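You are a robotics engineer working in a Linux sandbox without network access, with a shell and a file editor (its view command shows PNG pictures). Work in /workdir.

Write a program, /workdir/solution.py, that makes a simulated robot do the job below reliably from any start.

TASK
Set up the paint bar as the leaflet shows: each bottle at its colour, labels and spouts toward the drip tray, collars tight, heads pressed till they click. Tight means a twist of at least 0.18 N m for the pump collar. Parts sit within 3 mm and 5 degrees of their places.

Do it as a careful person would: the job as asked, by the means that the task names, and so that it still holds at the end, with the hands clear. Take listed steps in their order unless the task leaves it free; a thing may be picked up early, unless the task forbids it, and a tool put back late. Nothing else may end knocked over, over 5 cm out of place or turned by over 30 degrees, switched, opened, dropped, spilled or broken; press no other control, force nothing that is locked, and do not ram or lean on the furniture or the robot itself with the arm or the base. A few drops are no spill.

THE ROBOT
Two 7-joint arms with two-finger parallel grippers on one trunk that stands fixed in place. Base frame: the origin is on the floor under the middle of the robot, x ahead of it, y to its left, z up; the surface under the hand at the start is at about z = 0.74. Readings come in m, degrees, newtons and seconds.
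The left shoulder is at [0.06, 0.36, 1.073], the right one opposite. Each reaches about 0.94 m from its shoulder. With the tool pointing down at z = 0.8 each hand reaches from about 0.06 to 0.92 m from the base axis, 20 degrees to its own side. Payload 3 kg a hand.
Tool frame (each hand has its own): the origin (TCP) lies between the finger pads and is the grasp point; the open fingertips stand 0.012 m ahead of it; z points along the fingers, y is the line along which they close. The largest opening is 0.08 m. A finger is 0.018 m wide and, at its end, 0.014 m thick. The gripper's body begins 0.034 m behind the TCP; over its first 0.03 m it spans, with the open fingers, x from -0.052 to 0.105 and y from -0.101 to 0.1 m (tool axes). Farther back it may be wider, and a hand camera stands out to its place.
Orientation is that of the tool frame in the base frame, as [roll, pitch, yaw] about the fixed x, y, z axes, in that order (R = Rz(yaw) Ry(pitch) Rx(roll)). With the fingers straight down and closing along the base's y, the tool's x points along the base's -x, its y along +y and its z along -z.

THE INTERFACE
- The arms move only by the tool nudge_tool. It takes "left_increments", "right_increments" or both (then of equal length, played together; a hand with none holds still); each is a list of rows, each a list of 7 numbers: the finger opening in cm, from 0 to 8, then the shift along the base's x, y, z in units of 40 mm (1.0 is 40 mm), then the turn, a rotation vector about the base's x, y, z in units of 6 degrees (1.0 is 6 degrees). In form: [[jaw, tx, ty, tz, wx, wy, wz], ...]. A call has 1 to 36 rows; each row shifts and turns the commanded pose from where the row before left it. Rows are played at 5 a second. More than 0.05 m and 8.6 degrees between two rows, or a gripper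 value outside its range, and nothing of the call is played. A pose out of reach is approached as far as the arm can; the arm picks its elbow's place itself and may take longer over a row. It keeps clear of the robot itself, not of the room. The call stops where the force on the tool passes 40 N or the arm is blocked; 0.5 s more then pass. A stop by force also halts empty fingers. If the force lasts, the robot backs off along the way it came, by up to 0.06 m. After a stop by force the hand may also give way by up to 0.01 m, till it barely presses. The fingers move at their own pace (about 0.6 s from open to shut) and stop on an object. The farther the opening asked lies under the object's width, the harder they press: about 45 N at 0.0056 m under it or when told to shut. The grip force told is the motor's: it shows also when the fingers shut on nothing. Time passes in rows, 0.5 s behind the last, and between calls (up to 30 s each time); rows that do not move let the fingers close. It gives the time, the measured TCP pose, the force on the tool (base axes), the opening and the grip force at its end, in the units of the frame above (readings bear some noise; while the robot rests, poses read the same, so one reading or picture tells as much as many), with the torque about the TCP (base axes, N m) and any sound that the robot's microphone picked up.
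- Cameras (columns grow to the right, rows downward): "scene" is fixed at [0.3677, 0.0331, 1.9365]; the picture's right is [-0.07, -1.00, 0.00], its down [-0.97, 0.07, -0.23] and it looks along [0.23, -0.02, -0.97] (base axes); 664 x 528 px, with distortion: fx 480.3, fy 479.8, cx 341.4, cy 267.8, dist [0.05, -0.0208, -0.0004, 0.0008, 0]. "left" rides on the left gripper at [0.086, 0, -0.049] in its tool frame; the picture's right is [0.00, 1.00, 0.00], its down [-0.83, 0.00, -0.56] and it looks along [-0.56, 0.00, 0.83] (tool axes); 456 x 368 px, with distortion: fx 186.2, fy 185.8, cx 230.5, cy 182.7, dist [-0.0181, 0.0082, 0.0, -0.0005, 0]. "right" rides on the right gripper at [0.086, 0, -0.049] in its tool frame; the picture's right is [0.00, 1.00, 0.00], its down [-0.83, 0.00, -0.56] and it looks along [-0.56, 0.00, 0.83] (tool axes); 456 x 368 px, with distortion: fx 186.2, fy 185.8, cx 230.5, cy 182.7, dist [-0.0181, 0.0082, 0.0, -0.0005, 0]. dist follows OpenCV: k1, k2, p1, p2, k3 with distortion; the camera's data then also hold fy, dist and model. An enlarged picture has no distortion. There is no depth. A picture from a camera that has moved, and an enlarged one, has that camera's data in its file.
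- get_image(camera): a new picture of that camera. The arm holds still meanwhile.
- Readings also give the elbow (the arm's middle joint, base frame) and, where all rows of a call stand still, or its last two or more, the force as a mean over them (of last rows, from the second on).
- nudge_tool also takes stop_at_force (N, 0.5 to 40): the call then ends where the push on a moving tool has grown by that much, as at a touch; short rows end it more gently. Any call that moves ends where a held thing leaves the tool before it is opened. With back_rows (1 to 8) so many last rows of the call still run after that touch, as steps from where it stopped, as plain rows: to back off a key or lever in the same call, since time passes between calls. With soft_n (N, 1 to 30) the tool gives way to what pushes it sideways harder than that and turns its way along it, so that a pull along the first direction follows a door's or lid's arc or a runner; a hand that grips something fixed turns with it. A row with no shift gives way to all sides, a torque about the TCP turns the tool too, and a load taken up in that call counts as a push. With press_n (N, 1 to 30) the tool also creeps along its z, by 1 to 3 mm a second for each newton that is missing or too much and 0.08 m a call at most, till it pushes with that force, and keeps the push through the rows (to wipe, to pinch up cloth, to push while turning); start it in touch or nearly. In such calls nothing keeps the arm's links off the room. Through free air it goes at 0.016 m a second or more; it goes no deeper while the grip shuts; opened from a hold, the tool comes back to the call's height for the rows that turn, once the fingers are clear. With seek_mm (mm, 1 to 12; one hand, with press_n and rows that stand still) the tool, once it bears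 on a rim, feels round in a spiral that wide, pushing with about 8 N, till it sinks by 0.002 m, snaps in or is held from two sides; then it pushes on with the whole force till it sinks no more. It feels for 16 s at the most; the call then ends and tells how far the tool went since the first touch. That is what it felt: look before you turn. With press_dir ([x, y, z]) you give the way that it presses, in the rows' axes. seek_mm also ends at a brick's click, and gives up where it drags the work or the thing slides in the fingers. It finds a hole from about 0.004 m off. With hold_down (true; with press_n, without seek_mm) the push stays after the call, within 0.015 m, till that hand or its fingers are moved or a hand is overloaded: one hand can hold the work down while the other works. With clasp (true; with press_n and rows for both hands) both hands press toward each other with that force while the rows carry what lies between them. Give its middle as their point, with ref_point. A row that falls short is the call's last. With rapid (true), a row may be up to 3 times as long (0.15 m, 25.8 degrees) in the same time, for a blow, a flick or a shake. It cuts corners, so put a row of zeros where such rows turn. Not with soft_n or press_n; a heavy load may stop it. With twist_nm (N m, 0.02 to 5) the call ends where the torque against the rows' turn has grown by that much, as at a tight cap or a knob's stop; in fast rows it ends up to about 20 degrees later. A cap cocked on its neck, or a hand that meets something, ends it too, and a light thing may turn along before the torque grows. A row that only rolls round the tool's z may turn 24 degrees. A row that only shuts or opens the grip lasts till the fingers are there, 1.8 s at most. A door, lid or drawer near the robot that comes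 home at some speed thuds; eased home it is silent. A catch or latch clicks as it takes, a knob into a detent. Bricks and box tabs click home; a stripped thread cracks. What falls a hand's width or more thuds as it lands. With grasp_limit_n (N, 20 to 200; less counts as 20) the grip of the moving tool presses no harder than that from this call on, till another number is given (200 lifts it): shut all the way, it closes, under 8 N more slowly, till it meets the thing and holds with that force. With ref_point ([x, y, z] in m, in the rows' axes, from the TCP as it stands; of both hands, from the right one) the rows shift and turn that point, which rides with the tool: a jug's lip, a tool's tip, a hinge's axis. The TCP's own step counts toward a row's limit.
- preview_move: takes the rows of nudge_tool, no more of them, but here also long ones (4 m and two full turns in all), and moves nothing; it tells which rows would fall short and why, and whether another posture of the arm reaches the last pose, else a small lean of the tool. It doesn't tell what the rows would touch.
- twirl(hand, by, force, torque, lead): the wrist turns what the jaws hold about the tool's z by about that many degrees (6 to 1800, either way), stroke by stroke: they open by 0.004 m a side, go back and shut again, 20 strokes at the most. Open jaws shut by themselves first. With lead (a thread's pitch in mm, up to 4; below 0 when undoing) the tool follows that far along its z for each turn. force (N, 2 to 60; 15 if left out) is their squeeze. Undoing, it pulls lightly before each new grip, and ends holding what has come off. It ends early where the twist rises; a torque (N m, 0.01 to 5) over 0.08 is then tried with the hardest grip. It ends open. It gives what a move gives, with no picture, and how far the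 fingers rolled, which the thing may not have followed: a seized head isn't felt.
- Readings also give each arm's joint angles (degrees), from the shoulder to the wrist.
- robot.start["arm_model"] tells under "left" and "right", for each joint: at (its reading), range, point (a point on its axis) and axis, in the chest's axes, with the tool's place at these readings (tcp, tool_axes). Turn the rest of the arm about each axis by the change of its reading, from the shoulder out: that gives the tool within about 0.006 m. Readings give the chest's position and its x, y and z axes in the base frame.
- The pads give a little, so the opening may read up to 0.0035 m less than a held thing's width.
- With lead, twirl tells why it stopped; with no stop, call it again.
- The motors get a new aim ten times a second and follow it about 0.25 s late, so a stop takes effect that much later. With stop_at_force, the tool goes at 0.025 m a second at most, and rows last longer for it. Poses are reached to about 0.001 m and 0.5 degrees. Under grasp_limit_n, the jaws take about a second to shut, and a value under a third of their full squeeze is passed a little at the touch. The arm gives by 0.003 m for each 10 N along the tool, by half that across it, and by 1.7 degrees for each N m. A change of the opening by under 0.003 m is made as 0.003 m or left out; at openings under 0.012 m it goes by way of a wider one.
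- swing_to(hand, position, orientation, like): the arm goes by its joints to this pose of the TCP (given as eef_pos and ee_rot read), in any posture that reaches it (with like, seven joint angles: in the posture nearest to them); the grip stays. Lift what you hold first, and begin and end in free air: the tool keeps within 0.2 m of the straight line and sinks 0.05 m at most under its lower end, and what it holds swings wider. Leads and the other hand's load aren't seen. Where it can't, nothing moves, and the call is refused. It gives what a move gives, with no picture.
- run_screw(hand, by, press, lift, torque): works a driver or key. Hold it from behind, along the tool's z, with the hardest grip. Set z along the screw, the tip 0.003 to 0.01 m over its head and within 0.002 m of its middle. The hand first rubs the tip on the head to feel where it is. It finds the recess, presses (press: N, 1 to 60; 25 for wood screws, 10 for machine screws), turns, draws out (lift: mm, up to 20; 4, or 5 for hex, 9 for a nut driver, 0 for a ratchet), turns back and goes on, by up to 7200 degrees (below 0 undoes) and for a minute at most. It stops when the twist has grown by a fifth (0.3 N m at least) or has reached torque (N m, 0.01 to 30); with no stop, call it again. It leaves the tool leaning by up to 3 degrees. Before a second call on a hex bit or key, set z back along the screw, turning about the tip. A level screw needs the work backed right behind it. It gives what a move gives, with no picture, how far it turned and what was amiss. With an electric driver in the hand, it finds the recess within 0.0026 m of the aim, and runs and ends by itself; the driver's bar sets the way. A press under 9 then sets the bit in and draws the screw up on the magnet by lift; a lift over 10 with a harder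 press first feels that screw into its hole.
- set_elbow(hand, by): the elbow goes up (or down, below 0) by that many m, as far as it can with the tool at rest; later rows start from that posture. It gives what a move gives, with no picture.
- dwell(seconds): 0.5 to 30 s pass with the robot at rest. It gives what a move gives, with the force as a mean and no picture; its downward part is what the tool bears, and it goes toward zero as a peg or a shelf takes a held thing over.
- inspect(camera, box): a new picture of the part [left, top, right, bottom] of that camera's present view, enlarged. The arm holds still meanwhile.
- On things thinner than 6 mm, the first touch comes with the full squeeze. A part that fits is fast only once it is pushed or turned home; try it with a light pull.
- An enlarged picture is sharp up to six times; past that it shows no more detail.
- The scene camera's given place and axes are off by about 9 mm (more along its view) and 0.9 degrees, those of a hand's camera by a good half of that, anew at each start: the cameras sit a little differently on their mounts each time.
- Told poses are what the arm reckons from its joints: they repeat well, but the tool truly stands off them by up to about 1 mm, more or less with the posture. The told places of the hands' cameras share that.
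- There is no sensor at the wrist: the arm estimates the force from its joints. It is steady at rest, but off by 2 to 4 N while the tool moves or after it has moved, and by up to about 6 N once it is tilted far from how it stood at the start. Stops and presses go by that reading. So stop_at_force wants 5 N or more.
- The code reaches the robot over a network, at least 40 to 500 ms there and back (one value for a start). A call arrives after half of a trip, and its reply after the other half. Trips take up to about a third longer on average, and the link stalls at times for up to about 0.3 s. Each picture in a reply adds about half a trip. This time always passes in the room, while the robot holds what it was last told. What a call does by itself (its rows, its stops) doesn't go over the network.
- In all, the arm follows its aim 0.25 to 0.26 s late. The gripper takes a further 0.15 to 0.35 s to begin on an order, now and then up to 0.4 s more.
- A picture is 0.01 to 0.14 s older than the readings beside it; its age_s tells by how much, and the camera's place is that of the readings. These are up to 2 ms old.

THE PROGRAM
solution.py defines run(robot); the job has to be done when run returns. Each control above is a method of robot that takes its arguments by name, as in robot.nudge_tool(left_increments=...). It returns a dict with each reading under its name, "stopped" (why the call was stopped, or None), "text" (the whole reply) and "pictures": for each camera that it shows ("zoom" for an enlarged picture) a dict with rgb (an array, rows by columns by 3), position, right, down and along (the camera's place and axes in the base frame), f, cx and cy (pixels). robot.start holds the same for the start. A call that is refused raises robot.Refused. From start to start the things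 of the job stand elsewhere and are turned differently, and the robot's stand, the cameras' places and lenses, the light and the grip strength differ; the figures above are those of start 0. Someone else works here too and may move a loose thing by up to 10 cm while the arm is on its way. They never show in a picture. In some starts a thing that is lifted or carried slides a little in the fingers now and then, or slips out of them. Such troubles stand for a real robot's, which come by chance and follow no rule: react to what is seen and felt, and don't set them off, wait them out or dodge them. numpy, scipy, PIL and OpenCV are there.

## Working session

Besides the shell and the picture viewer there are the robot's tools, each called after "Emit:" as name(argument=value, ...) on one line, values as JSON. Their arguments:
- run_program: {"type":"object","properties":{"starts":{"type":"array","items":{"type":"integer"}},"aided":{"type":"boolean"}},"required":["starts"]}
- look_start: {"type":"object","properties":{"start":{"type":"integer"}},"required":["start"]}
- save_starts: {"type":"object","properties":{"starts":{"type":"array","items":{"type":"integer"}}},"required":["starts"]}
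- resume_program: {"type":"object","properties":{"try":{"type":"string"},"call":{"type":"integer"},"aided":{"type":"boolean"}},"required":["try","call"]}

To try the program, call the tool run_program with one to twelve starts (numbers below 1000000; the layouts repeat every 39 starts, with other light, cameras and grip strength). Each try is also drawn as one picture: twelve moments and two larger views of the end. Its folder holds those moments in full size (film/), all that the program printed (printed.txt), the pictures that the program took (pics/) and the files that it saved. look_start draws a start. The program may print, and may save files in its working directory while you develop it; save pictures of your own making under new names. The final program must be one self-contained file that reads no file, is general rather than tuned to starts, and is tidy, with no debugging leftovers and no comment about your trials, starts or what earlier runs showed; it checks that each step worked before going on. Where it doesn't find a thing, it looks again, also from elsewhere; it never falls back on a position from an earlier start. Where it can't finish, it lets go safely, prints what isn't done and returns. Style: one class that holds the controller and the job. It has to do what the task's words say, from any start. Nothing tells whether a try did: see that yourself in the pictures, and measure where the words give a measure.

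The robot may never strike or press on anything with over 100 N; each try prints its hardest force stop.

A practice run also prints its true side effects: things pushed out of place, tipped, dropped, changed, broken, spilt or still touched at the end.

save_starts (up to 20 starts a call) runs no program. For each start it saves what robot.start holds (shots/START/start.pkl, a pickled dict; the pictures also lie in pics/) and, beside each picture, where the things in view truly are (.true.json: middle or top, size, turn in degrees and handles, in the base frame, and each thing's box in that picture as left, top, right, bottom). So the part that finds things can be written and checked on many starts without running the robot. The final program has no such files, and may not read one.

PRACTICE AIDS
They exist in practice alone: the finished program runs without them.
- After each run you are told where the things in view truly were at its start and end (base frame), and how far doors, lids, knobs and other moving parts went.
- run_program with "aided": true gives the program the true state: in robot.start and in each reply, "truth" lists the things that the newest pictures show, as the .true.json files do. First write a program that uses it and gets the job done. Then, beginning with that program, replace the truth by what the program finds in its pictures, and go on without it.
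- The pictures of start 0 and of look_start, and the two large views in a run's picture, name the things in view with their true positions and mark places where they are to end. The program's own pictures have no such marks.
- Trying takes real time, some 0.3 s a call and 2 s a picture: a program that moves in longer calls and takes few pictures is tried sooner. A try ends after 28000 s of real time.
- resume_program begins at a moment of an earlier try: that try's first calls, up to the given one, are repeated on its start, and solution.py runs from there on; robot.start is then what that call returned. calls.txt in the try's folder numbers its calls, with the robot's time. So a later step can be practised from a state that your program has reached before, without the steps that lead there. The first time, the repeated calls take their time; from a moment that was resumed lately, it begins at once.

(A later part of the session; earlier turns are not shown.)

```bash
cd /workdir; sed -n 420,820p dev/p2_job.py
```

```text
    def vantages(self, hand, thing, count, slant=22, sideways=(0,), liked=None):
        """Tool poses from which the camera sees the thing well, from differing sides."""
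        points = carry(self.where(thing), surface(thing.kind))
        points = points[points[:, 2] > points[:, 2].max() - 60]
        middle = (points.min(0) + points.max(0)) / 2
        radius = np.linalg.norm(points - middle, axis=1).max()
        points = points[::len(points) // 40 + 1]
        blockers = [(inverse(self.where(other)), SOLIDS[other.kind]) for other in self.others(thing, self.leaflet)
                    if np.linalg.norm(self.where(other)[:2, 3] - middle[:2]) < 230]
        floor, sheet, options = self.safe_height() + 2, carry(self.where(self.leaflet), surface("leaflet")), []
        mount, roll = self.mounts[hand], self.posture(hand, self.tool(hand))[2]
        for heading, lean, aside in itertools.product(range(0, 360, 20), (0, 15, 30), sideways):
            ray = aimed((0, 0, 0), heading, slant + lean)[:3, 2]
            tool = aimed((0, 0, 0), heading, lean)
            tool[:3, 3] = middle - max(150, 2 * radius) * ray + aside * tool[:3, 1] - carry(tool, mount[:3, 3])
            tool = shift(*(-ray * max(0, floor - self.underside(hand, tool)) / -ray[2])) @ tool
            cost = float(self.strain(hand, tool)) + lean / 10
            if np.isfinite(cost) and min(room_for(tool, 80, sheet)) > 25:
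                eye = (tool @ mount)[:3, 3]
                blocked = np.any([hidden(carry(back, points), carry(back, eye), solids) for back, solids in blockers]
                                 + [np.zeros(len(points), bool)], axis=0)
                cost += 10 * blocked.mean() + abs(self.posture(hand, tool)[2] - roll) / 150
                cost += 0 if liked is None else abs(wrap(heading - liked)) / 15
                options.append((cost, heading, aside, tool))
        if not options:
            raise RuntimeError(f"the {hand} camera can't get a view of the {thing.name}")
        chosen, apart = [], min(90, 300 / count)
        for number in range(count):
            aside = sideways[number % len(sideways)]
            chosen.append(min(options, key=lambda option: option[0] + 9 * (option[2] != aside)
                              + sum(8 * max(0, 1 - abs(wrap(option[1] - other[1])) / apart) for other in chosen)))
        return sorted((option[3] for option in chosen), key=lambda tool: self.posture(hand, tool)[2])

    def look_at(self, hand, thing, count, margin=14.0, **wishes):
        self.use(hand)
        shots = []
        for tool in self.vantages(hand, thing, count, **wishes):
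            self.travel(hand, tool, opening=None if self.held(hand) else 80)
            shots.append(self.shoot(hand, [thing], margin))
        return shots

    def rests(self, thing, views, radius):
        """For each way in which a loose part may lie near its place, the pose that meets most edges."""
        middle = carry(self.where(thing), middle_of(thing.kind))
        heights = {TABLE}
        for other in self.others(thing, self.leaflet):
            below = carry(inverse(self.where(other)), middle)[:2]
            heights |= {round(self.where(other)[2, 3] + high[2]) for is_round, low, high in SOLIDS[other.kind]
                        if np.all((low[:2] - 20 < below) & (below < high[:2] + 20)) and not is_round}
        yaws = np.arange(0, 360, 300 / extent_of(thing.kind))
        return [search_edges(thing.kind, [resting(thing.kind, turn(z=yaw) @ attitude, (*middle[:2], z))
                                          for yaw in yaws for z in heights], views, radius)
                for attitude in RESTS[thing.kind]]

    def likelihood(self, thing, found):
        """How well a loose part's pose is borne out; 0 inside the table or the stand, or where another part lies."""
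        points, middle = carry(found.pose, surface(thing.kind)), carry(found.pose, middle_of(thing.kind))
        core = [(False, low + 4, high - 4) for _, low, high in SOLIDS["stand"]]
        taken = any(np.linalg.norm((carry(other.pose, middle_of(other.kind)) - middle)[:2]) < 15
                    for other in self.others(thing, self.stand, self.board) if other.base is None and not other.lost)
        if taken or points[:, 2].min() < TABLE - 7 or not gap_to(carry(inverse(self.stand.pose), points), core):
            return 0.0
        return found.share + found.weakest - tilt_of(found.pose) / 1200

    def fit(self, thing, shots, radius, yaws=(0,), needed=SEEN):
        """Looks for the thing's outline within radius of where it should be, and takes what it finds."""
        views, pose = self.views(thing, shots), self.where(thing)
        anyhow = thing.base is None and (thing.fell or thing.kind == "collar")
        spread, windows, plane = FLAT, (5, 4, 3, 2, 2), (X, Y)
        if anyhow or thing.base in tuple(HANDS):
            spread, windows, plane = FREE, (8, 6) + windows, shots[-1].tool[:3, :2].T
        elif thing.base is None:
            spread, pose = (5, 5, 0.3, 0.05, 0.05, 5), shift(z=TABLE - pose[2, 3]) @ pose
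        elif thing.kind in ("barrel", "head"):
            spread = (5, 5, 2 if thing.kind == "head" and thing.base is not self.board else 0.4, 1, 1, 5)
        starts = [pose]
        if thing.base and thing.kind in ("tray", "grate") and spread is FLAT:
            level = self.goal(thing.seat, min(thing.seat.turns, key=lambda yaw: self.turned(thing, yaw)))
            spread, high = (1.5, 1.5, 0.3, 0.1, 0.1, 0.7), thing.seat.entry
            starts = [level @ shift(2 * end, 0, abs(end) * high / 2) @ turn(y=-0.27 * end * high) for end in (0, -1, 1)]
        elif radius and anyhow:
            starts += self.rests(thing, views, radius)
        elif radius:
            starts.append(search_edges(thing.kind, [spun(pose, yaw) for yaw in yaws], views, radius, plane))
        fits = [fit_edges(thing.kind, start, views, spread, windows) for start in starts]
        if anyhow and thing.kind == "tray":
            fits += [fit_edges("tray", found.pose @ shift(z=16) @ turn(x=180), views, spread, (2, 2)) for found in fits]
        found = max(fits, key=lambda found: self.likelihood(thing, found) if anyhow else found.share)
        if found.share < needed or found.weakest < UNSURE + 0.05 or (anyhow and not self.likelihood(thing, found)):
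            return False
        self.set_where(thing, found.pose)
        thing.shots = shots
        return True

    def measure(self, hand, thing, radius=12, **wishes):
        yaws = (0,) if thing.kind in ("barrel", "collar") else NEARBY_YAWS
        return self.fit(thing, self.look_at(hand, thing, 3 if thing.fell else 2, **wishes), radius, yaws)

    def locate(self, hand, thing):
        """Measures the thing from close by, looking over the whole table again if it isn't there."""
        for _ in range(2):
            if self.measure(hand, thing):
                return
            self.survey()
        if not self.measure(hand, thing, 16, slant=32):
            raise RuntimeError(f"the {thing.name} can't be found")

    def still_there(self, hand, thing):
        """Takes one more picture of the thing.  False if that shows it gone; else it adds to the measure."""
        shot, before = self.shoot(hand, [thing], 8), self.where(thing)
        for windows in ((3, 2), (8, 6, 4, 3, 2)):
            found = fit_edges(thing.kind, before, self.views(thing, [shot]), (1, 1, 0.3, 0.3, 0.3, 1), windows)
            if found.share > SEEN and found.weakest > UNSURE - 0.05:
                self.fit(thing, thing.shots + [shot], 0)
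                return True
        return found.share == 0 and found.weakest == UNSURE

    def survey(self, refine=True, without=None):
        """Looks over the whole table with both cameras and finds all that lies loose on it."""
        shots = []
        for hand, side in HANDS.items():
            if self.held(hand) is None:
                self.use(hand)
                for x, y, heading in ((470, 420, 0), (470, 100, 0), (700, 100, 80), (700, 440, -80)):
                    self.travel(hand, aimed((x, side * y, TABLE + 370), side * heading), opening=80)
                    shots.append(self.shoot(hand))
                self.park(hand)
        for shot in shots:
            shot.shares = colour_shares(shot, self.camera(shot))
        loose = [thing for thing in self.things if thing.base is None and thing is not without
                 and (thing.pose is None or thing.kind == "collar" or not self.fit(thing, shots, 8))]
        for sort in dict.fromkeys((thing.kind, thing.paint) for thing in loose):
            alike = [thing for thing in loose if (thing.kind, thing.paint) == sort]
            for thing, pose in zip(alike, self.spots(alike[0], shots, 0.35)):
                thing.pose = pose
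        for thing in loose:
            if thing.pose is None:
                raise RuntimeError(f"the {thing.name} is nowhere to be seen")
        if refine:
            self.refine(shots)
        return shots

    def spots(self, thing, shots, least, near=None):
        """Upright poses at the best matches of the thing's colours; near is where it is likeliest."""
        yaws = {"tray": range(0, 180, 4), "grate": range(0, 180, 4), "stand": range(0, 360, 6),
                "board": range(0, 360, 6), "leaflet": range(0, 360, 6)}.get(thing.kind, (0,))
        score, places, best_yaws = find_pattern(colour_pattern(thing.kind, thing.paint), shots,
                                                list(map(self.camera, shots)), ((240, 1020), (-640, 680)), yaws)
        if near is not None:
            score *= 0.5 + 0.5 * np.exp(-np.linalg.norm(places - near[:2], axis=2) / 250)
        while score.max() > least:
            peak = np.unravel_index(score.argmax(), score.shape)
            yield shift(*places[peak], TABLE) @ turn(z=best_yaws[peak])
            score[np.linalg.norm(places - places[peak], axis=2) < max(32, 0.6 * extent_of(thing.kind))] = -1

    def hunt(self, thing):
        """Finds a part that has fallen or been moved: on a seat close by, else wherever its colours show."""
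        last, kept = self.where(thing), (thing.base, thing.pose)
        places = [kept] if thing.base else []
        for seat in (thing.origin, thing.seat) if thing.kind in ("barrel", "collar", "head") else ():
            if (seat and seat.base and seat.base is not thing.base
                    and np.linalg.norm((self.goal(seat) - last)[:2, 3]) < 30):
                places.append((seat.base, shift(z=seat.rest) @ seat.pose))
        thing.base = thing.pose = None
        try:
            shots = self.survey(without=thing)
            for thing.base, thing.pose in places:
                if self.measure(self.nearest_hand(thing), thing):
                    return
            for shot in shots:
                clear = np.ones(shot.free.shape, np.uint8)
                for other in self.others(thing, self.stand, self.board, self.tray, self.grate):
                    blot(clear, shot, inverse(self.camera(shot)) @ self.where(other), SOLIDS[other.kind], 3)
                shot.shares = {name: share * clear for name, share in shot.shares.items()}
            thing.base, thing.fell, extent = None, True, extent_of(thing.kind)
            for spot in [*itertools.islice(self.spots(thing, shots, 0.12, last[:3, 3]), 5), last]:
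                thing.pose = resting(thing.kind, RESTS[thing.kind][-1], (*spot[:2, 3], TABLE))
                close = self.look_at(self.nearest_hand(thing), thing, 3, 15 + 0.6 * extent, slant=28)
                if self.fit(thing, close, 18 + extent / 8, needed=RECOGNISED):
                    return
            raise RuntimeError(f"the {thing.name} can't be found")
        except RuntimeError:
            thing.base, thing.pose = kept
            raise

    def refine(self, shots):
        for thing in self.things:
            if thing.base is None and thing.pose is not None and thing.kind != "collar":
                yaws = range(0, 90, 6) if thing.kind == "bottle" else NEARBY_YAWS
                self.fit(thing, shots, 70 if thing is self.leaflet else 16, yaws)

    def calibrate(self, hand):
        """Finds how the camera sits on the hand, from views of the stand from many sides."""
        shots = self.look_at(hand, self.stand, 6, margin=25, sideways=(-60, 60))
        views, pose = self.views(self.stand, shots), self.where(self.stand)
        pose[2, 3] = TABLE
        pose = search_edges("stand", [spun(pose, yaw) for yaw in NEARBY_YAWS], views, 16)
        found = fit_edges("stand", pose, views, (20, 20, 0.01, 0.01, 0.01, 5),
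                          (16, 14, 12, 10, 8, 6, 5, 4, 3, 2, 2), [6, 6, 6, 0.7, 0.7, 0.7])
        if found.weakest < 0.6:
            raise RuntimeError("the stand isn't where it was seen")
        self.stand.pose, self.mounts[hand], self.slack[hand] = found.pose, self.mounts[hand] @ found.mount, 1.5
        return shots

    def read_strips(self, shots):
        """Where the pocket of each colour is."""
        evidence = np.zeros((3, 3))
        for shot in shots:
            shares = colour_shares(shot, self.camera(shot))
            for column, x in enumerate(POCKETS):
                strip = line((x - 18, 3, 42), (x + 18, 3, 42), 9)[0]
                pixels = project(shot, carry(inverse(self.camera(shot)) @ self.where(self.stand), strip))
                evidence[:, column] += [sample(shares[paint], pixels[None]).mean() for paint in PAINTS]
        order = max(itertools.permutations(range(3)), key=lambda order: evidence[range(3), order].sum())
        if evidence[range(3), order].min() < 1:
            raise RuntimeError("the colours on the stand can't be read")
        return [POCKETS[column] for column in order]

    def label_turn(self, bottle, shots):
        """By how much the bottle's frame must be turned for its front to be the label; None if not seen yet.

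        The label is told by its print: the other faces are smooth.
        """
        area = np.array(list(itertools.product(range(-12, 13, 3), [-24.3], range(46, 77, 3))))
        details = {}
        for quarter, (shot, camera, blockers) in itertools.product(range(0, 360, 90), self.views(bottle, shots)):
            face = self.where(bottle) @ turn(z=quarter)
            points, eye = carry(face, area), camera[:3, 3]
            pixels = project(shot, carry(inverse(camera), points))[None]
            seen = sample(shot.free, pixels)[0] > 0.99
            for place, solids in blockers:
                seen &= ~hidden(carry(inverse(place), points), carry(inverse(place), eye), solids, -2)
            whiteness = np.where(seen, np.log(sample(shot.image, pixels)[0].min(1) + 60), np.nan)
            bends = np.abs(np.diff(whiteness.reshape(9, -1), 2))
            if unit(eye - points.mean(0)) @ face[:3, 1] < -0.2 and np.isfinite(bends).sum() > 30:
                details.setdefault(quarter, []).append(np.nanmean(bends))
        labels = [quarter for quarter, values in details.items() if np.median(values) > 0.085]
        labels = labels or [quarter for quarter in range(0, 360, 90) if quarter not in details]
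        return labels[0] if len(labels) == 1 else None

    def find_label(self, hand, bottle):
        shots = list(bottle.shots)
        for count in (0, 3, 5):
            shots += self.look_at(hand, bottle, count, slant=40) if count else []
            quarter = self.label_turn(bottle, shots)
            if quarter is not None:
                bottle.pose = bottle.pose @ turn(z=quarter)
                return
        raise RuntimeError(f"the label of the {bottle.name} can't be made out")

    # ------------------------------------------------------------------------ planning

    def assign_seats(self, pockets):
        self.tray.seat = make_seat(self.stand, shift(0, RECESS_Y, 10), (0, 180), 6, leeway=4)
        self.grate.seat = make_seat(self.tray, shift(z=3), (0, 180), 13, leeway=7)
        for x, bottle, barrel, collar, head in zip(pockets, self.bottles, self.barrels, self.collars, self.heads):
            bottle.seat = make_seat(self.stand, shift(x, POCKET_Y, 12), (0,), 30, leeway=15)
            barrel.seat = make_seat(bottle, shift(z=112), ALL_ROUND, 85, leeway=15)
            collar.seat = make_seat(barrel, shift(z=-12), ALL_ROUND, 52, 7.5)
            head.seat = make_seat(barrel, shift(z=26), (0,), 14, 10.5)

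    def goal(self, seat, yaw=0.0):
        """Where a part is to end: upright, and turned like the stand (the grate like its tray)."""
        if seat.base in (None, self.board):
            return self.frame(seat.base) @ seat.pose
        like = self.tray if seat.base is self.tray else self.stand
        return shift(*(self.where(seat.base) @ seat.pose)[:3, 3]) @ turn(z=yaw_of(self.where(like)) + yaw)

    def turned(self, thing, yaw):
        """By how much the thing is turned from its goal."""
        return abs(wrap(yaw_of(self.where(thing)) - yaw_of(self.goal(thing.seat, yaw))))

    def plan(self, thing, seat, hands=HANDS, grips=None, handed=False):
        """The hand, grip and final turn with which the thing is best taken and put on its seat, or None.

        A thing that is handed over needn't be reached where it lies.
        """
        grips = grips or make_grips(thing.kind)
        holds = np.array([grip.pose for grip in grips])
        goals = np.array([shift(z=seat.rest) @ self.goal(seat, yaw) for yaw in seat.turns])
        picks, places = self.where(thing) @ holds, goals[None] @ holds[:, None]
        lifted, hovering = shift(z=self.lift_for(thing)) @ picks, shift(z=seat.entry - seat.rest + 20) @ places
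        options = []
        for hand in hands:
            costs = np.maximum(self.strain(hand, places), self.strain(hand, hovering))
            costs += np.array([grip.cost for grip in grips])[:, None]
            if not handed:
                costs += np.maximum(self.strain(hand, picks), self.strain(hand, lifted))[:, None]
                costs += np.abs(self.posture(hand, picks)[2][:, None] - self.posture(hand, places)[2]) / 200
            options += [(costs[index], hand, index) for index in zip(*np.nonzero(np.isfinite(costs)))]
        obstacles, best, weighed = self.obstacles(thing), None, 0

        @functools.lru_cache(None)
        def crowding(number, place=None):
            if handed and place is None:
                return 0.0
            tool, opening = picks[number] if place is None else places[number, place], grips[number].opening
            body, fingers = np.min([room_for(shift(z=z) @ tool, opening, obstacles) for z in (0, 30)], axis=0)
            if body <= 4 or fingers <= 0.5:
                return np.inf
            return (max(0, 22 - body) / 7) ** 2 + (max(0, 5 - fingers) / 3) ** 2

        for cost, hand, (number, place) in sorted(options):
            if best and (cost > best.cost or weighed > 12):
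                break
            if np.isfinite(crowding(number)) and np.isfinite(crowding(number, place)):
                cost, weighed = cost + crowding(number) + crowding(number, place), weighed + 1
                if best is None or cost < best.cost:
                    best = SimpleNamespace(cost=cost, hand=hand, grip=grips[number], yaw=seat.turns[place])
        return best

    def plan_pass(self, thing, seat):
        """The plans of the hand that pinches a fallen thing and of the hand that takes it from there, or Nones."""
        lying, grips = make_seat(None, self.where(thing)), make_grips(thing.kind)
        firsts = [self.plan(thing, lying, [hand], [pinch])
                  for pinch in make_pinches(thing.kind, lying.pose) for hand in HANDS]
        firsts = sorted(filter(None, firsts), key=lambda plan: plan.cost)
        best = np.inf, next(iter(firsts), None), None
        for number, first in enumerate(firsts):
            if first.cost > best[0] or (best[2] and number > 40):
                break
            beside, takers = grips_beside(first.grip, grips), [hand for hand in HANDS if hand != first.hand]
            second = self.plan(thing, seat, takers, beside, handed=True) if beside else None
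            if second and first.cost + second.cost < best[0]:
                best = first.cost + second.cost, first, second
        return best[1:]

    @staticmethod
    def lift_for(thing):
        return 105 if thing.kind == "barrel" else 36

    def trouble_at(self, place):
        """How awkward the whole job would be with the stand at that place."""
        kept = [(thing.base, thing.pose) for thing in self.things]
        self.stand.pose, total = place, 0.0
        for thing in self.parts:
            if not thing.done:
                plan = self.plan(thing, thing.seat)
                total += plan.cost if plan else 60
                thing.base, thing.pose = thing.seat.base, thing.seat.pose
        for thing, (base, pose) in zip(self.things, kept):
            thing.base, thing.pose = base, pose
        return total

    def stand_gaps(self, places):
        """How far the stand would stay from all other things at each of the places."""
        obstacles = self.obstacles(*(thing for thing in self.things if self.root(thing) is self.stand))
        obstacles = np.unique(np.rint(obstacles[:, :2] / 6) * 6, axis=0)
        gaps = (np.maximum(np.abs((obstacles - place[:2, 3]) @ place[:2, :2]) - (118, 70), 0) for place in places)
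        return [np.sqrt((gap ** 2).sum(1).min()) for gap in gaps]

    def stand_places(self):
        """Free places for the stand that both arms reach, the likeliest first."""
        start, tools = self.where(self.stand), np.array([aimed((x, POCKET_Y, 190), 0) for x in POCKETS])
        places = [shift(x, y, TABLE) @ turn(z=yaw_of(start) + yaw)
                  for x, y, yaw in itertools.product(range(440, 781, 20), range(-200, 201, 20), range(-90, 91, 15))]
        ranked = []
        for place, gap in zip(places, self.stand_gaps(places)):
            reach, step = max(self.posture(hand, place @ tools)[0].max() for hand in HANDS), difference(place, start)
            if reach < 700 and gap > 12:
                effort = np.linalg.norm(step[:2]) / 60 + abs(step[5]) / 25
                ranked.append((effort + (max(0, reach - 650) / 12) ** 2 + (max(0, 60 - gap) / 12) ** 2, effort, place))
        chosen, alike = [], (45, 45, 1, 1, 1, 25)
        for _, effort, place in sorted(ranked, key=lambda item: item[0]):
            if len(chosen) < 5 and all(np.any(np.abs(difference(place, other)) > alike) for _, other in chosen):
                chosen.append((effort, place))
        return chosen

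    # ------------------------------------------------------------------------ taking and putting

    def close_on(self, thing, plan, offset):
        """Goes in to the grip from that offset and shuts the fingers."""
        hand, grip = plan.hand, plan.grip
        target = self.where(thing) @ grip.pose
        self.settle(hand, shift(*offset) @ target)
        if self.lower(hand, target, 5) and (self.tool(hand) - target)[:3, 3] @ unit(offset) > 2:
            raise RuntimeError(f"the fingers met something on their way to the {thing.name}")
        self.settle(hand, target)
        self.set_jaws(hand, 0)
        if not max(grip.width - 4, 0.8) < self.width(hand) < grip.width + 2.5:
            raise RuntimeError(f"the fingers missed the {thing.name}")
        self.rebase(thing, hand)
        thing.width, thing.as_taken = self.width(hand), thing.pose

    def take(self, thing, plan):
        target = self.where(thing) @ plan.grip.pose
        up = unit(UP - target[:3, 1] * target[2, 1])
        clear = carry(self.where(thing), surface(thing.kind))[:, 2].max() - target[2, 3] + 18
        self.travel(plan.hand, shift(*((clear + 25) * up)) @ target, opening=plan.grip.opening)
        if not self.still_there(plan.hand, thing):
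            raise RuntimeError(f"the {thing.name} has moved")
        base, pose = thing.base, thing.pose
        self.close_on(thing, plan, clear * up)
        thing.origin = make_seat(base, pose, entry=self.lift_for(thing) - 20)

    def meet(self, thing, first, second):
        """Brings the hand that holds the thing and the hand that is to take it face to face."""
        giving, taking = first.grip.pose[:3, 2], second.grip.pose[:3, 2]
        facing = np.eye(4)
        facing[:3, :3] = Rotation.align_vectors([-HANDS[first.hand] * Y, -UP],
```

```bash
cd /workdir; sed -n 820,1200p dev/p2_job.py
```

```text
        facing[:3, :3] = Rotation.align_vectors([-HANDS[first.hand] * Y, -UP],
                                                [giving - taking, giving + taking - 0.05 * first.grip.pose[:3, 0]],
                                                [100, 1])[0].as_matrix()
        for pitch in (-20, 15, -50, 45):
            pose = shift(520, 0, TABLE + 370) @ turn(y=pitch) @ facing
            goals = {first.hand: pose @ first.grip.pose, second.hand: pose @ second.grip.pose @ shift(z=-70)}
            if all(self.swing(hand, shift(y=130 * HANDS[hand]) @ goal) for hand, goal in goals.items()):
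                for hand, goal in goals.items():
                    self.move(hand, goal, 25)
                return
        raise RuntimeError("the hands can't meet")

    def pass_over(self, thing, first, second):
        """Passes a pinched thing to the other hand, which takes it in its usual grip."""
        taker = second.hand
        for hand in HANDS:
            self.park(hand)
        self.set_jaws(taker, second.grip.opening)
        try:
            self.meet(thing, first, second)
            shots = []
            for stage in APPROACH[:2]:
                self.move(taker, self.where(thing) @ second.grip.pose @ stage, 15)
                shots.append(self.shoot(taker, [thing], 16))
            if not self.fit(thing, shots, 8):
                raise RuntimeError(f"the {thing.name} can't be made out in the other hand")
            tool = self.where(thing) @ second.grip.pose
            self.move(taker, tool @ shift(z=-45), 10)
            self.close_on(thing, second, -30 * tool[:3, 2])
            thing.origin = None
        finally:
            for hand in sorted(HANDS, key=lambda hand: self.held(hand) is not None):
                if self.held(hand) is None:
                    self.set_jaws(hand, min(80, self.width(hand) + 16))
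                    self.move(hand, self.tool(hand) @ shift(z=-70), 10)
                self.move(hand, shift(y=90 * HANDS[hand]) @ self.tool(hand), 25)
                self.swing(hand, PARKING[hand])
                self.park(hand)

    def check_hold(self, hand, thing, shot):
        """Measures how the thing lies between the fingers, in which it may have slid down or turned."""
        views, pose, tool = self.views(thing, [shot]), self.where(thing), self.tool(hand)
        level, windows = shift(*tool[:3, 3]) @ turn(z=heading_of(tool)), (8, 6, 4, 3, 2, 2)
        depth = carry(pose, surface(thing.kind))[:, 2].max() - lowest(tool, gripper_solids(0))
        spins, play = ((0, -4, 4, -8, 8), 2) if thing.kind == "head" else ((0,), 0.7)
        best = fit_edges(thing.kind, pose, views, (0.7, 0.5, 0.5, 1, 1, 0.7), windows, frame=tool)
        for pitches in ((0,), (-6, 6, -12, 12)):
            for drop, pitch, spin in itertools.product(np.arange(0, min(depth - 1, 28), 3), pitches, spins):
                guess = shift(z=-drop) @ level @ turn(y=pitch) @ inverse(level) @ pose @ turn(z=spin)
                found = fit_edges(thing.kind, guess, views, (0.7, 0.5, 2, 1, 3, play), windows, frame=level)
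                found.share -= 0.04 + (drop + abs(pitch)) / 120
                best = max(best, found, key=lambda found: found.share)
            if best.share > 0.72:
                break
        if best.share < 0.35:
            raise RuntimeError(f"the {thing.name} has shifted in the fingers")
        self.set_where(thing, best.pose)

    def put(self, thing, seat, hand, yaw=0.0):
        """Carries the thing over its seat, looks at both, and lowers it until it rests."""
        def tool_for(height):
            return shift(z=height) @ self.goal(seat, yaw) @ inverse(thing.pose)

        self.clicked = False
        for attempt in range(4):
            if attempt and seat.base:
                self.locate(hand, self.root(seat.base))
                self.locate(hand, seat.base)
            self.travel(hand, tool_for(seat.entry + 20))
            self.check_hold(hand, thing, self.shoot(hand, [thing], 12))
            if seat.base and not self.still_there(hand, self.root(seat.base)):
                continue
            if seat.base and seat.base.base:
                self.still_there(hand, seat.base)
            self.settle(hand, tool_for(seat.entry + 4))
            if thing.kind == "head" and seat.base:
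                arrived = self.slip_on(hand, tool_for(seat.entry), 20 if seat is thing.seat else 8)
            else:
                arrived = self.sink(hand, thing, seat, tool_for(seat.rest))
            if arrived:
                return self.rebase(thing, seat.base)
            self.move(hand, tool_for(seat.entry + 20), 8)
        raise RuntimeError(f"the {thing.name} doesn't go into its place")

    def sink(self, hand, thing, seat, goal):
        """Lowers the thing until it touches; the tray is rubbed off the rim of its recess.  True if it is in."""
        slid = max(0, (self.tool(hand) @ thing.as_taken - self.where(thing))[2, 3])
        bottom = shift(z=-5 - slid) @ goal
        touched = self.lower(hand, shift(z=3) @ goal) or self.lower(hand, bottom, 1.5)
        if touched and seat is self.tray.seat:
            here, axes = shift(z=-3) @ self.tool(hand), self.where(thing)[:3, :2]
            rubs = [(0, 0), (3, 0), (-3, 0), (0, 0), (0, 2), (0, -2), (0, 0)]
            self.drive(hand, [shift(*(axes @ rub)) @ here for rub in rubs for _ in range(2)] + [shift(z=3) @ here])
        return touched and self.tool(hand)[2, 3] - goal[2, 3] < seat.leeway

    def slip_on(self, hand, entry, force):
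        """Tries spots round the stem until the head sinks onto it, and presses it on.  True if it is on."""
        for offset in PECKS:
            self.settle(hand, shift(*offset) @ shift(z=4) @ entry)
            self.lower(hand, shift(*offset) @ shift(z=-6) @ entry, 1.5)
            if not self.press(hand, 8):
                return False
            if self.tool(hand)[2, 3] < entry[2, 3] - 3.2:
                return self.press(hand, force)
            self.move(hand, shift(z=9) @ self.tool(hand), 5)
        return False

    def press(self, hand, force):
        """Presses straight down until it clicks or pushes with that force.  False if it meets nothing."""
        floor = self.tool(hand)[2, 3] - 18
        for _ in range(24):
            if self.clicked or self.reading[hand + "_wrist_force"][2] > force:
                return True
            if self.tool(hand)[2, 3] < floor:
                break
            if not self.drive(hand, [shift(z=-2) @ self.tool(hand)]):
                return True
        return False

    def release(self, hand, opening):
        self.set_jaws(hand, opening)
        self.rise(hand, 50)

    def bring(self, thing, seat, hand):
        """Takes the thing, with the help of the other hand if it lies badly, and leaves it on its seat."""
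        plan = first = self.plan(thing, seat, [hand]) or self.plan(thing, seat)
        if plan is None:
            first, plan = self.plan_pass(thing, seat)
        if first is None:
            raise RuntimeError(f"there is no way to take the {thing.name}")
        if plan and plan.hand != hand:
            self.locate(plan.hand, seat.base)
        if first.hand != hand:
            self.locate(first.hand, thing)
        self.use(first.hand)
        self.take(thing, first)
        self.rise(first.hand, self.lift_for(thing), 6)
        if plan is None:
            thing.origin = None
            raise RuntimeError(f"the {thing.name} must first be laid down where there is more room")
        if first is not plan:
            self.pass_over(thing, first, plan)
        self.put(thing, seat, plan.hand, plan.yaw)
        thing.fast, thing.twists = thing.kind == "head" and self.clicked, []
        self.release(plan.hand, plan.grip.opening)
        return plan.hand

    def turn_head(self, hand, head):
        """Turns a head that is on its stem until its spout points at the tray."""
        plan = self.plan(head, head.seat, [hand])
        if plan is None:
            raise RuntimeError("there is no way to turn the head")
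        self.take(head, plan)
        angle = wrap(yaw_of(self.goal(head.seat)) - yaw_of(self.where(head)))
        turns = [spun(self.where(head), step) for step in np.linspace(0, angle, 2 + int(abs(angle) / 4))]
        head.origin = None
        self.drive(hand, [pose @ inverse(head.pose) for pose in turns])
        self.rebase(head, head.seat.base)
        self.release(hand, plan.grip.opening)

    def upright_hand(self, hand, point):
        """This hand if it can stand straight above the point, else the other."""
        def reaches(hand):
            return np.isfinite(self.strain(hand, aimed(point, self.posture(hand, aimed(point, 0))[1])))

        return hand if reaches(hand) else max(HANDS, key=reaches)

    def press_home(self, hand, head):
        """Presses on the head's cap with the shut fingers until it clicks."""
        point = self.where(head)[:3, 3] + 50 * UP
        hand = self.upright_hand(hand, point)
        start = aimed(point, self.posture(hand, aimed(point, 0))[1])
        self.use(hand)
        self.travel(hand, shift(z=8) @ start, opening=0)
        self.settle(hand, start)
        self.clicked = False
        self.lower(hand, shift(z=-22) @ start, 2)
        self.press(hand, 36)
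        head.fast = self.clicked
        self.rise(hand, 60)

    def tighten(self, hand, collar):
        """Screws the collar down stroke by stroke, until the twist has risen and stays up.

        The squeeze is limited, so that the fingers slip on a tight collar and spare its thread.
        """
        self.rebase(collar, collar.seat.base)
        centre, twists = self.where(collar.base)[:3, 3] + 11 * UP, collar.twists
        middle = self.posture(hand, aimed(centre, 0))[1]
        for _ in range(6):
            to_go = PITCH * max(0, THREAD - 24 * len(twists)) / 360
            start = aimed(centre + to_go * UP, middle + 144)
            self.travel(hand, shift(z=30) @ start, opening=48)
            self.settle(hand, shift(z=20) @ start)
            self.move(hand, start, 5)
            self.settle(hand, start)
            self.set_jaws(hand, 0, squeeze=35)
            if abs(self.width(hand) - 34) > 3:
                raise RuntimeError("the collar isn't between the fingers")
            for angle in range(24, 289, 24):
                if not self.move(hand, shift(z=-min(to_go, PITCH * angle / 360)) @ start @ turn(z=angle), 5):
                    raise RuntimeError("the hand was stopped while turning the collar")
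                twists.append(self.reading[hand + "_ft_torque"][2])
                collar.fast = 24 * len(twists) > THREAD + 60 and np.mean(twists[-4:]) - np.median(twists[:30]) > TIGHT
                if collar.fast:
                    self.drive(hand, [self.tool(hand) @ turn(z=-3)])
                    return self.release(hand, 48)
            self.set_jaws(hand, 48)
        raise RuntimeError("the collar doesn't get tight")

    def sits(self, thing):
        """Whether the thing was last seen where it is to end."""
        miss = difference(self.where(thing), self.goal(thing.seat))
        return (np.linalg.norm(miss[:2]) < 2.5 and abs(miss[2]) < 2 and tilt_of(self.where(thing)) < 3
                and (thing.seat.turns == ALL_ROUND or min(self.turned(thing, yaw) for yaw in thing.seat.turns) < 3.5))

    def check_seat(self, hand, thing):
        pose, front = self.where(thing), yaw_of(self.where(self.stand)) + 90
        self.set_where(thing, shift(*(self.goal(thing.seat) - pose)[:3, 3]) @ pose)
        wishes = {"liked": front, "slant": 35} if thing.kind == "bottle" else {"slant": 26}
        seen = self.measure(hand, thing, 4, **wishes)
        if seen and thing.kind == "bottle":
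            self.find_label(hand, thing)
        if not (seen and self.sits(thing)):
            raise RuntimeError(f"the {thing.name} doesn't sit right")

    def install(self, thing):
        """Brings the thing from wherever it is to its seat, makes it fast and checks it."""
        seat = thing.seat
        if thing.lost:
            self.hunt(thing)
        self.place_stand()
        plan = self.plan(thing, seat)
        hand = plan.hand if plan else self.nearest_hand(thing)
        if thing.base is not seat.base:
            self.locate(hand, seat.base)
        thing.lost = not (self.measure(hand, thing) or self.measure(hand, thing, 16, slant=32))
        if thing.lost:
            raise RuntimeError(f"the {thing.name} isn't where it was")
        if thing.kind == "bottle":
            self.find_label(hand, thing)
        fastened, miss = thing.kind in ("collar", "head"), difference(self.where(thing), self.goal(seat))
        if self.sits(thing) and (thing.fast or not fastened):
            return self.rebase(thing, seat.base)
        if not (fastened and np.linalg.norm(miss[:2]) < 6 and -4 < miss[2] < seat.rest + 4):
            hand = self.bring(thing, seat, hand)
        elif thing.kind == "head" and self.turned(thing, 0) > 2.5:
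            self.turn_head(hand, thing)
        if thing.kind == "collar":
            self.tighten(hand, thing)
        elif thing.kind == "head" and not thing.fast:
            self.press_home(hand, thing)
        self.check_seat(hand, thing)

    def set_down(self, hand, thing):
        """Puts a held thing back where it came from, or else lowers it onto a free spot of the table."""
        try:
            if thing.origin:
                return self.put(thing, thing.origin, hand)
        except RuntimeError as trouble:
            print(trouble)
        if self.held(hand):
            obstacles = self.obstacles()[:, :2]
            place = max(itertools.product(range(380, 621, 30), range(0, 401 * HANDS[hand], 40 * HANDS[hand])),
                        key=lambda place: np.linalg.norm(obstacles - place, axis=1).min())
            tool = self.tool(hand)
            goal = shift(*(place - tool[:2, 3]), TABLE - self.underside(hand, tool)) @ tool
            self.travel(hand, shift(z=25) @ goal)
            self.lower(hand, shift(z=-4) @ goal)
            self.rebase(thing, None)
            thing.lost = thing.fell = True

    def let_go(self):
        """Leaves both hands empty and clear."""
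        for hand in HANDS:
            thing = self.held(hand)
            if thing:
                self.set_down(hand, thing)
            if thing or self.underside(hand, self.tool(hand)) < self.safe_height() - 10:
                self.release(hand, min(80, max(self.openings[hand], self.width(hand) + 14)))

    def persist(self, step, *arguments):
        """Does a step; after a mishap it lets go and begins the step again.  False if it never works."""
        for _ in range(7):
            try:
                self.let_go()
                step(*arguments)
                return True
            except (RuntimeError, self.robot.Refused) as trouble:
                print(trouble)
        return False

    # ------------------------------------------------------------------------ the job

    def look_round(self):
        """Finds everything, and how the cameras sit on the hands."""
        shots = self.survey(refine=False)
        for hand in HANDS:
            close = self.calibrate(hand)
        self.assign_seats(self.read_strips(close))
        self.refine(shots)

    def shift_stand(self, plan, place, lift):
        hand = plan.hand
        self.locate(hand, self.stand)
        self.take(self.stand, plan)
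        goal = place @ inverse(self.stand.pose)
        if lift:
            self.rise(hand, lift, 3)
            self.travel(hand, shift(z=lift) @ goal, height=TABLE + lift)
            self.lower(hand, shift(z=-1) @ goal, 2, 14)
        else:
            self.move(hand, goal, 8)
        self.rebase(self.stand, None)
        self.release(hand, plan.grip.opening)
        self.locate(hand, self.stand)

    def drag_stand(self, place):
        """Pulls a stand that can't be taken by its middle toward the place.  False if there is no way."""
        def left_to_go(step):
            return np.linalg.norm((start - place)[:2, 3] + step)

        start, grips = self.where(self.stand), make_grips("stand", DRAG_GRIPS)
        for step in sorted(itertools.product(range(-180, 181, 20), repeat=2), key=left_to_go):
            way = [shift(*np.multiply(step, part)) @ start for part in np.linspace(0.2, 1, 5)]
            if left_to_go(step) < left_to_go((0, 0)) and min(self.stand_gaps(way)) > 12:
                plan = self.plan(self.stand, make_seat(None, way[-1]), grips=grips)
                if plan:
                    self.shift_stand(plan, way[-1], 0)
                    return True
        return False

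    def place_stand(self):
        """Brings the stand to where both arms can work on it, unless it is there."""
        if np.linalg.norm((self.stand.pose - self.stand_place)[:2, 3]) < 20:
            return
        for _ in range(4):
            options = [(self.trouble_at(self.stand.pose), None, None)]
            for effort, place in self.stand_places():
                plan = self.plan(self.stand, make_seat(None, place))
                options.append((self.trouble_at(place) + effort + 6 + (plan.cost if plan else 25), place, plan))
            _, place, plan = min(options, key=lambda option: option[0])
            if plan:
                self.shift_stand(plan, place, 12)
                for hand in HANDS:
                    self.calibrate(hand)
            if plan or place is None or not self.drag_stand(place):
                break
        self.stand_place = self.stand.pose

    def withdraw(self):
        for hand in HANDS:
            self.park(hand)

    def run(self):
        """Each step's parts get a second turn: one may have been in another's way, and heads turn easily."""
        if self.persist(self.look_round):
            for parts in self.steps:
                for thing in parts * 2:
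                    if not thing.done or thing.kind == "head":
                        thing.done = self.persist(self.install, thing)
                if not all(thing.done for thing in parts):
                    break
        self.persist(self.withdraw)
        undone = [thing.name for thing in self.parts if not thing.done]
        print("Not in place: " + ", ".join(undone) if undone else "The paint bar is set up.")


def run(robot):
    PaintBar(robot).run()
```

```bash
cd /workdir; cat dev/p3_dev.py | head -120; cat dev/rl.py; cat dev/st.py
```

```text
# ======== development only ========
import time as _time, pickle as _pickle, traceback as _tb, os as _os
np.set_printoptions(suppress=True, precision=1, linewidth=220)
_OUT = open('out.txt', 'w'); _S = SimpleNamespace(all=[], states={}, truth=[], n=0, t=0, depth=0, calls=0, job=None, fits=[], shots={})
def _log(*a): print(f'{_S.calls:3d} {_S.t:5.0f} ' + ' ' * _S.depth, *a, file=_OUT, flush=True)
_OFF = dict(stand=(0,0,21),tray=(0,0,8),grate=(0,0,12.5),bottle=(0,0,56),barrel=(0,0,-22.5),collar=(0,0,8.5),head=(0,-25,14),board=(0,0,48),leaflet=(0,0,133))
def _vs(kind, pose):
    c = carry(pose, _OFF[kind]); ts = [t for t in _S.truth if (kind in t['name'] if kind != 'stand' else t['name'].endswith('stand'))]
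    if not ts: return ''
    t = min(ts, key=lambda t: np.linalg.norm(np.array(t['centre']) * 1000 - c))
    sym = dict(tray=180, grate=180, bottle=90).get(kind, 360)
    y = '' if kind in ('barrel', 'collar') else f" dyaw {(yaw_of(pose) - t['yaw'] + sym / 2) % sym - sym / 2:.1f}"
    return f"err {c - np.array(t['centre']) * 1000}{y} tilt {tilt_of(pose):.1f}/{t['tilt']}"
class _Robot:
    def __init__(s, r): s.r = r; s.start = r.start; s.Refused = r.Refused
    def __getattr__(s, name):
        def call(**k):
            _S.calls += 1; r = getattr(s.r, name)(**k); _S.t = r.get('t', _S.t)
            for t in r.get('truth') or []:
                _S.truth = [o for o in _S.truth if not (o['name'] == t['name'] and (not o['name'].startswith('pump') or np.linalg.norm(np.subtract(o['centre'], t['centre'])) < .02))] + [t]
            _S.all.append(dict(call=_S.calls, name=name, args=k, truth=r.get('truth'), **{kk: v for kk, v in r.items() if kk not in ('pictures', 'truth', 'args', 'name')}))
            heard = [x for x in r['text'].split('\n') if x.startswith('heard')]
            if name == 'nudge_tool':
                h = 'left' if 'left_increments' in k else 'right'
                if r['stopped'] or heard or 'twist_nm' in k or 'stop_at_force' in k or _S.loud:
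                    _log('  .', h, len(k[h + '_increments']), np.array(r[h + '_eef_pos']) * 1000, 'F', r[h + '_wrist_force'], 'T', r[h + '_ft_torque'], 'w', r[h + '_width'], (r['stopped'] or '')[:90], heard or '')
            elif name in ('swing_to',) or heard: _log('  .', name, heard)
            if name in ('set_elbow', 'swing_to') and abs(r[k['hand'] + '_joint angles'][2]) > 45: _log('  . joints', r[k['hand'] + '_joint angles'])
            if 'out of reach' in r['text'] and name == 'nudge_tool': _log('  . SHORT', [x for x in r['text'].split('\n') if 'out of reach' in x][0][:200])
            return r
        return call
_S.loud = _S.quiet = False
_fit_edges = fit_edges
def fit_edges(kind, pose, views, *a, **k):
    res = _fit_edges(kind, pose, views, *a, **k); p, m, q = res.pose, res.mount, res.share
    if _S.quiet: return res
    _S.n += 1
    _log(f'  fit#{_S.n} {kind} n{len(views)} q {q:.2f}/{res.weakest:.2f} at {p[:3, 3]} {yaw_of(p):.1f} step {difference(p, pose)}', _vs(kind, p), *([f'mount {difference(m, np.eye(4)).round(2).tolist()}'] if np.abs(m - np.eye(4)).max() > .01 else []))
    ims = []
    _S.fits.append(dict(n=_S.n, kind=kind, prior=pose, result=p, q=q, args=(a, k), truth=[t for t in _S.truth if kind in t['name']], views=[(shot.call, cam, [(pp, next((n for n in SOLIDS if SOLIDS[n] is ss), ss)) for pp, ss in bl]) for shot, cam, bl in views]))
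    for shot, cam, bl in views[-3:]:
        im = np.clip(shot.image, 0, 255).astype(np.uint8)[..., ::-1].copy(); im[shot.free < .5] //= 2
        e = edge_samples(kind, p, shot, cam @ m, bl)
        if len(e.pixels):
            g, ok = nearest_edges(shot, e, 2)
            for u, kk in zip(e.pixels, ok & (abs(g) < np.maximum(1.2, .4 * e.scale))): cv2.circle(im, tuple((u * 8).round().astype(int).tolist()), 8, (0, 255, 0) if kk else (0, 0, 255), -1, cv2.LINE_AA, 3)
        ims.append(cv2.resize(im, (456, 368)))
    cv2.imwrite(f'fit{_S.n:03d}.jpg', np.hstack(ims), [1, 88])
    return res
def _short(v):
    if isinstance(v, SimpleNamespace):
        if hasattr(v, 'grip'): return f'plan({v.hand} cost {v.cost:.1f} at {v.grip.pose[:3, 3]} head {heading_of(v.grip.pose):.0f} lean {180 - tilt_of(v.grip.pose):.0f} yaw {v.yaw})'
        return getattr(v, 'name', '') + str(getattr(v, 'number', ''))
    if isinstance(v, np.ndarray) and v.shape == (4, 4): return f'{v[:3, 3]}/{yaw_of(v):.0f}'
    if isinstance(v, list): return f'[{len(v)}]'
    if isinstance(v, tuple): return ' | '.join(map(_short, v))
    return f'{v:.1f}' if isinstance(v, float) else str(v)
def _trace(name, loud=False):
    f = getattr(PaintBar, name)
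    def g(self, *a, **k):
        _log(name, *map(_short, a)); _S.depth += 1; was = _S.loud; _S.loud = loud or was
        try: r = f(self, *a, **k)
        except RuntimeError as e:
            if not hasattr(e, 'told'): _log('!!', e); e.told = 1
            raise
        finally: _S.depth -= 1; _S.loud = was
        if r is not None and not isinstance(r, list): _log(' ->', _short(r))
        return r
    setattr(PaintBar, name, g)
for _n in 'survey calibrate install hunt take put check_seat find_label shift_stand drag_stand plan_pass pass_over meet press_home turn_head set_down slip_on'.split():
    if hasattr(PaintBar, _n): _trace(_n)
_trace('press', True); _trace('tighten')
_tight = PaintBar.tighten
def _tight2(self, hand, c):
    try: _tight(self, hand, c)
    finally: _log('  twists', ' '.join(f'{100 * t:.0f}' for t in c.twists))
PaintBar.tighten = _tight2
_hold = PaintBar.check_hold
def _hold2(self, hand, thing, shot):
    before = self.where(thing); _S.quiet = 1
    try: _hold(self, hand, thing, shot)
    finally: _S.quiet = 0; fit_edges(thing.kind, self.where(thing), self.views(thing, [shot]), [.01] * 6, (2,)); _log('  hold moved', difference(self.where(thing), before))
PaintBar.check_hold = _hold2
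_shoot = PaintBar.shoot
def _shoot2(self, *a, **k):
    s = _shoot(self, *a, **k); s.call = _S.calls
    _S.shots[s.call] = dict(hand=s.hand, tool=s.tool, f=s.f, centre=s.centre, camera=self.camera(s), width=self.width(s.hand), truth=list(_S.truth), jpg=cv2.imencode('.jpg', np.clip(s.image + .5, 0, 255).astype(np.uint8), [1, 97, cv2.IMWRITE_JPEG_SAMPLING_FACTOR, cv2.IMWRITE_JPEG_SAMPLING_FACTOR_444])[1], free=cv2.imencode('.png', (s.free * 255).astype(np.uint8))[1])
    return s
PaintBar.shoot = _shoot2
_persist = PaintBar.persist
def _persist2(self, step, *a):
    shots = [t.shots for t in self.things]
    for t in self.things: t.shots = []
    _S.states[_S.calls] = _pickle.dumps({k: v for k, v in vars(self).items() if k not in ('robot', 'reading', 'lenses')})
    for t, sh in zip(self.things, shots): t.shots = sh
    return _persist(self, step, *a)
PaintBar.persist = _persist2
_STATE = None
def _job(robot):
    if 'arm_model' not in robot.start or not all(h in (robot.start.get('pictures') or {}) for h in HANDS):
        st = dict(robot.start); st['pictures'] = {}
        for h in HANDS: r = robot.get_image(camera=h); st['pictures'][h] = r['pictures'][h]
        st.setdefault('chest position', [0, 0, 1.073]); st.setdefault('arm_model', {h: {'point': [[.06, .36 * HANDS[h], 0]]} for h in HANDS})
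        rb = _Robot(robot); rb.start = st
    else: rb = _Robot(robot)
    job = PaintBar(rb)
    if _STATE: vars(job).update(_pickle.loads(_STATE))
    return job
def _main(job): job.run()
def run(robot):
    t0 = _time.time(); job = _job(robot)
    try: _main(job)
    except Exception: _log(_tb.format_exc()); raise
    finally: _pickle.dump((_S.fits, _S.shots), open('fits.pkl', 'wb')); _pickle.dump((_S.all, _S.states), open('all.pkl', 'wb')); _log('end; real', round(_time.time() - t0), 'cpu', round(_time.process_time()))
import pickle, sys, numpy as np, cv2
from types import SimpleNamespace
exec(open('/workdir/dev/p1_vision.py').read()); exec(open('/workdir/dev/p2_job.py').read())
np.set_printoptions(suppress=True, precision=1, linewidth=200)
OFF = dict(stand=(0,0,21),tray=(0,0,8),grate=(0,0,12.5),bottle=(0,0,56),barrel=(0,0,-22.5),collar=(0,0,8.5),head=(0,-25,14),board=(0,0,48),leaflet=(0,0,133))
def load(run):
    fits, shots = pickle.load(open(f'/workdir/runs/{run}/fits.pkl', 'rb'))
    cache = {}
    def shot(c):
        if c not in cache:
            d = shots[c]; cache[c] = SimpleNamespace(**{**d, 'image': cv2.imdecode(d['jpg'], 1).astype(np.float32), 'free': cv2.imdecode(d['free'], 0).astype(np.float32) / 255}, call=c)
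        return cache[c]
    for f in fits: f['V'] = lambda f=f: [(shot(c), cam, [(p, SOLIDS[n]) for p, n in bl]) for c, cam, bl in f['views']]
    return {f['n']: f for f in fits}, shot, shots
def err(f, pose):
    c = carry(pose, OFF[f['kind']]); ts = [t for t in f['truth'] if f['kind'] != 'stand' or t['name'].endswith('stand')]
    if not ts: return np.full(3, np.nan)
    t = min(ts, key=lambda t: np.linalg.norm(np.array(t['centre']) * 1000 - c)); return c - np.array(t['centre']) * 1000
def overlay(kind, p, view, k=1):
    shot, cam, bl = view
    im = np.clip(shot.image, 0, 255).astype(np.uint8)[..., ::-1].copy(); im[shot.free < .5] //= 2
    im = cv2.resize(im, None, fx=k, fy=k, interpolation=cv2.INTER_CUBIC)
    e = edge_samples(kind, p, shot, cam, bl)
    if len(e.pixels):
        g, ok = nearest_edges(shot, e, 2)
        for u, kk in zip(e.pixels, ok & (abs(g) < np.maximum(1.2, .4 * e.scale))): cv2.circle(im, tuple((((u + .5) * k - .5) * 8).round().astype(int).tolist()), 8, (0, 255, 0) if kk else (0, 0, 255), -1, cv2.LINE_AA, 3)
    return im
def sheet(ims, cols, path='/tmp/m.png'):
    ims = list(ims) + [np.zeros_like(ims[0])] * (-len(ims) % cols)
    cv2.imwrite(path, np.vstack([np.hstack(ims[i:i + cols]) for i in range(0, len(ims), cols)]))
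def groups(kind, pose, views, w=6):
    """median residual (mm) per run of samples with the same z and radius"""
    out = {}
    for shot, cam, bl in views:
        e = edge_samples(kind, pose, shot, cam, bl)
        if not len(e.pixels): continue
        pts, _ = outline(kind, carry(inverse(pose), cam[:3, 3])); px = project(shot, carry(inverse(cam) @ pose, pts))
        g, ok = nearest_edges(shot, e, w); centre = px.mean(0)
        for u, n, gg, o, sc in zip(e.pixels, e.normals, g, ok, e.scale):
            p = pts[np.abs(px - u).sum(1).argmin()]
            if o: out.setdefault(round(p[2]), []).append(gg / sc * np.sign(n @ (u - centre)))
    return out
def surveys(pattern):
    """groups of consecutive whole pictures"""
    import glob
    for d in sorted(glob.glob(f'/workdir/runs/{pattern}')):
        run = d.split('/')[-1]; F, shot, shots = load(run); group = []
        for c in sorted(shots) + [None]:
            if c is not None and shots[c]['f'] < 200 and abs(shots[c]['tool'][2, 3] - 1110) < 12: group.append(c)
            else:
                for i in range(0, len(group) - 3, 8): yield run, [shot(k) for k in group[i:i + 8]]
                group = []
exec(open('/workdir/dev/rl.py').read())
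def state(run,call):
    A,S=pickle.load(open(f'/workdir/runs/{run}/all.pkl','rb')); k=max(c for c in S if c<=call)
    st=pickle.load(open('/workdir/shots/0/start.pkl','rb')); job=PaintBar(SimpleNamespace(start=st)); vars(job).update(pickle.loads(S[k])); job.reading={**st,**[a for a in A if a['call']<=call][-1]}
    return job,sorted(S)
```

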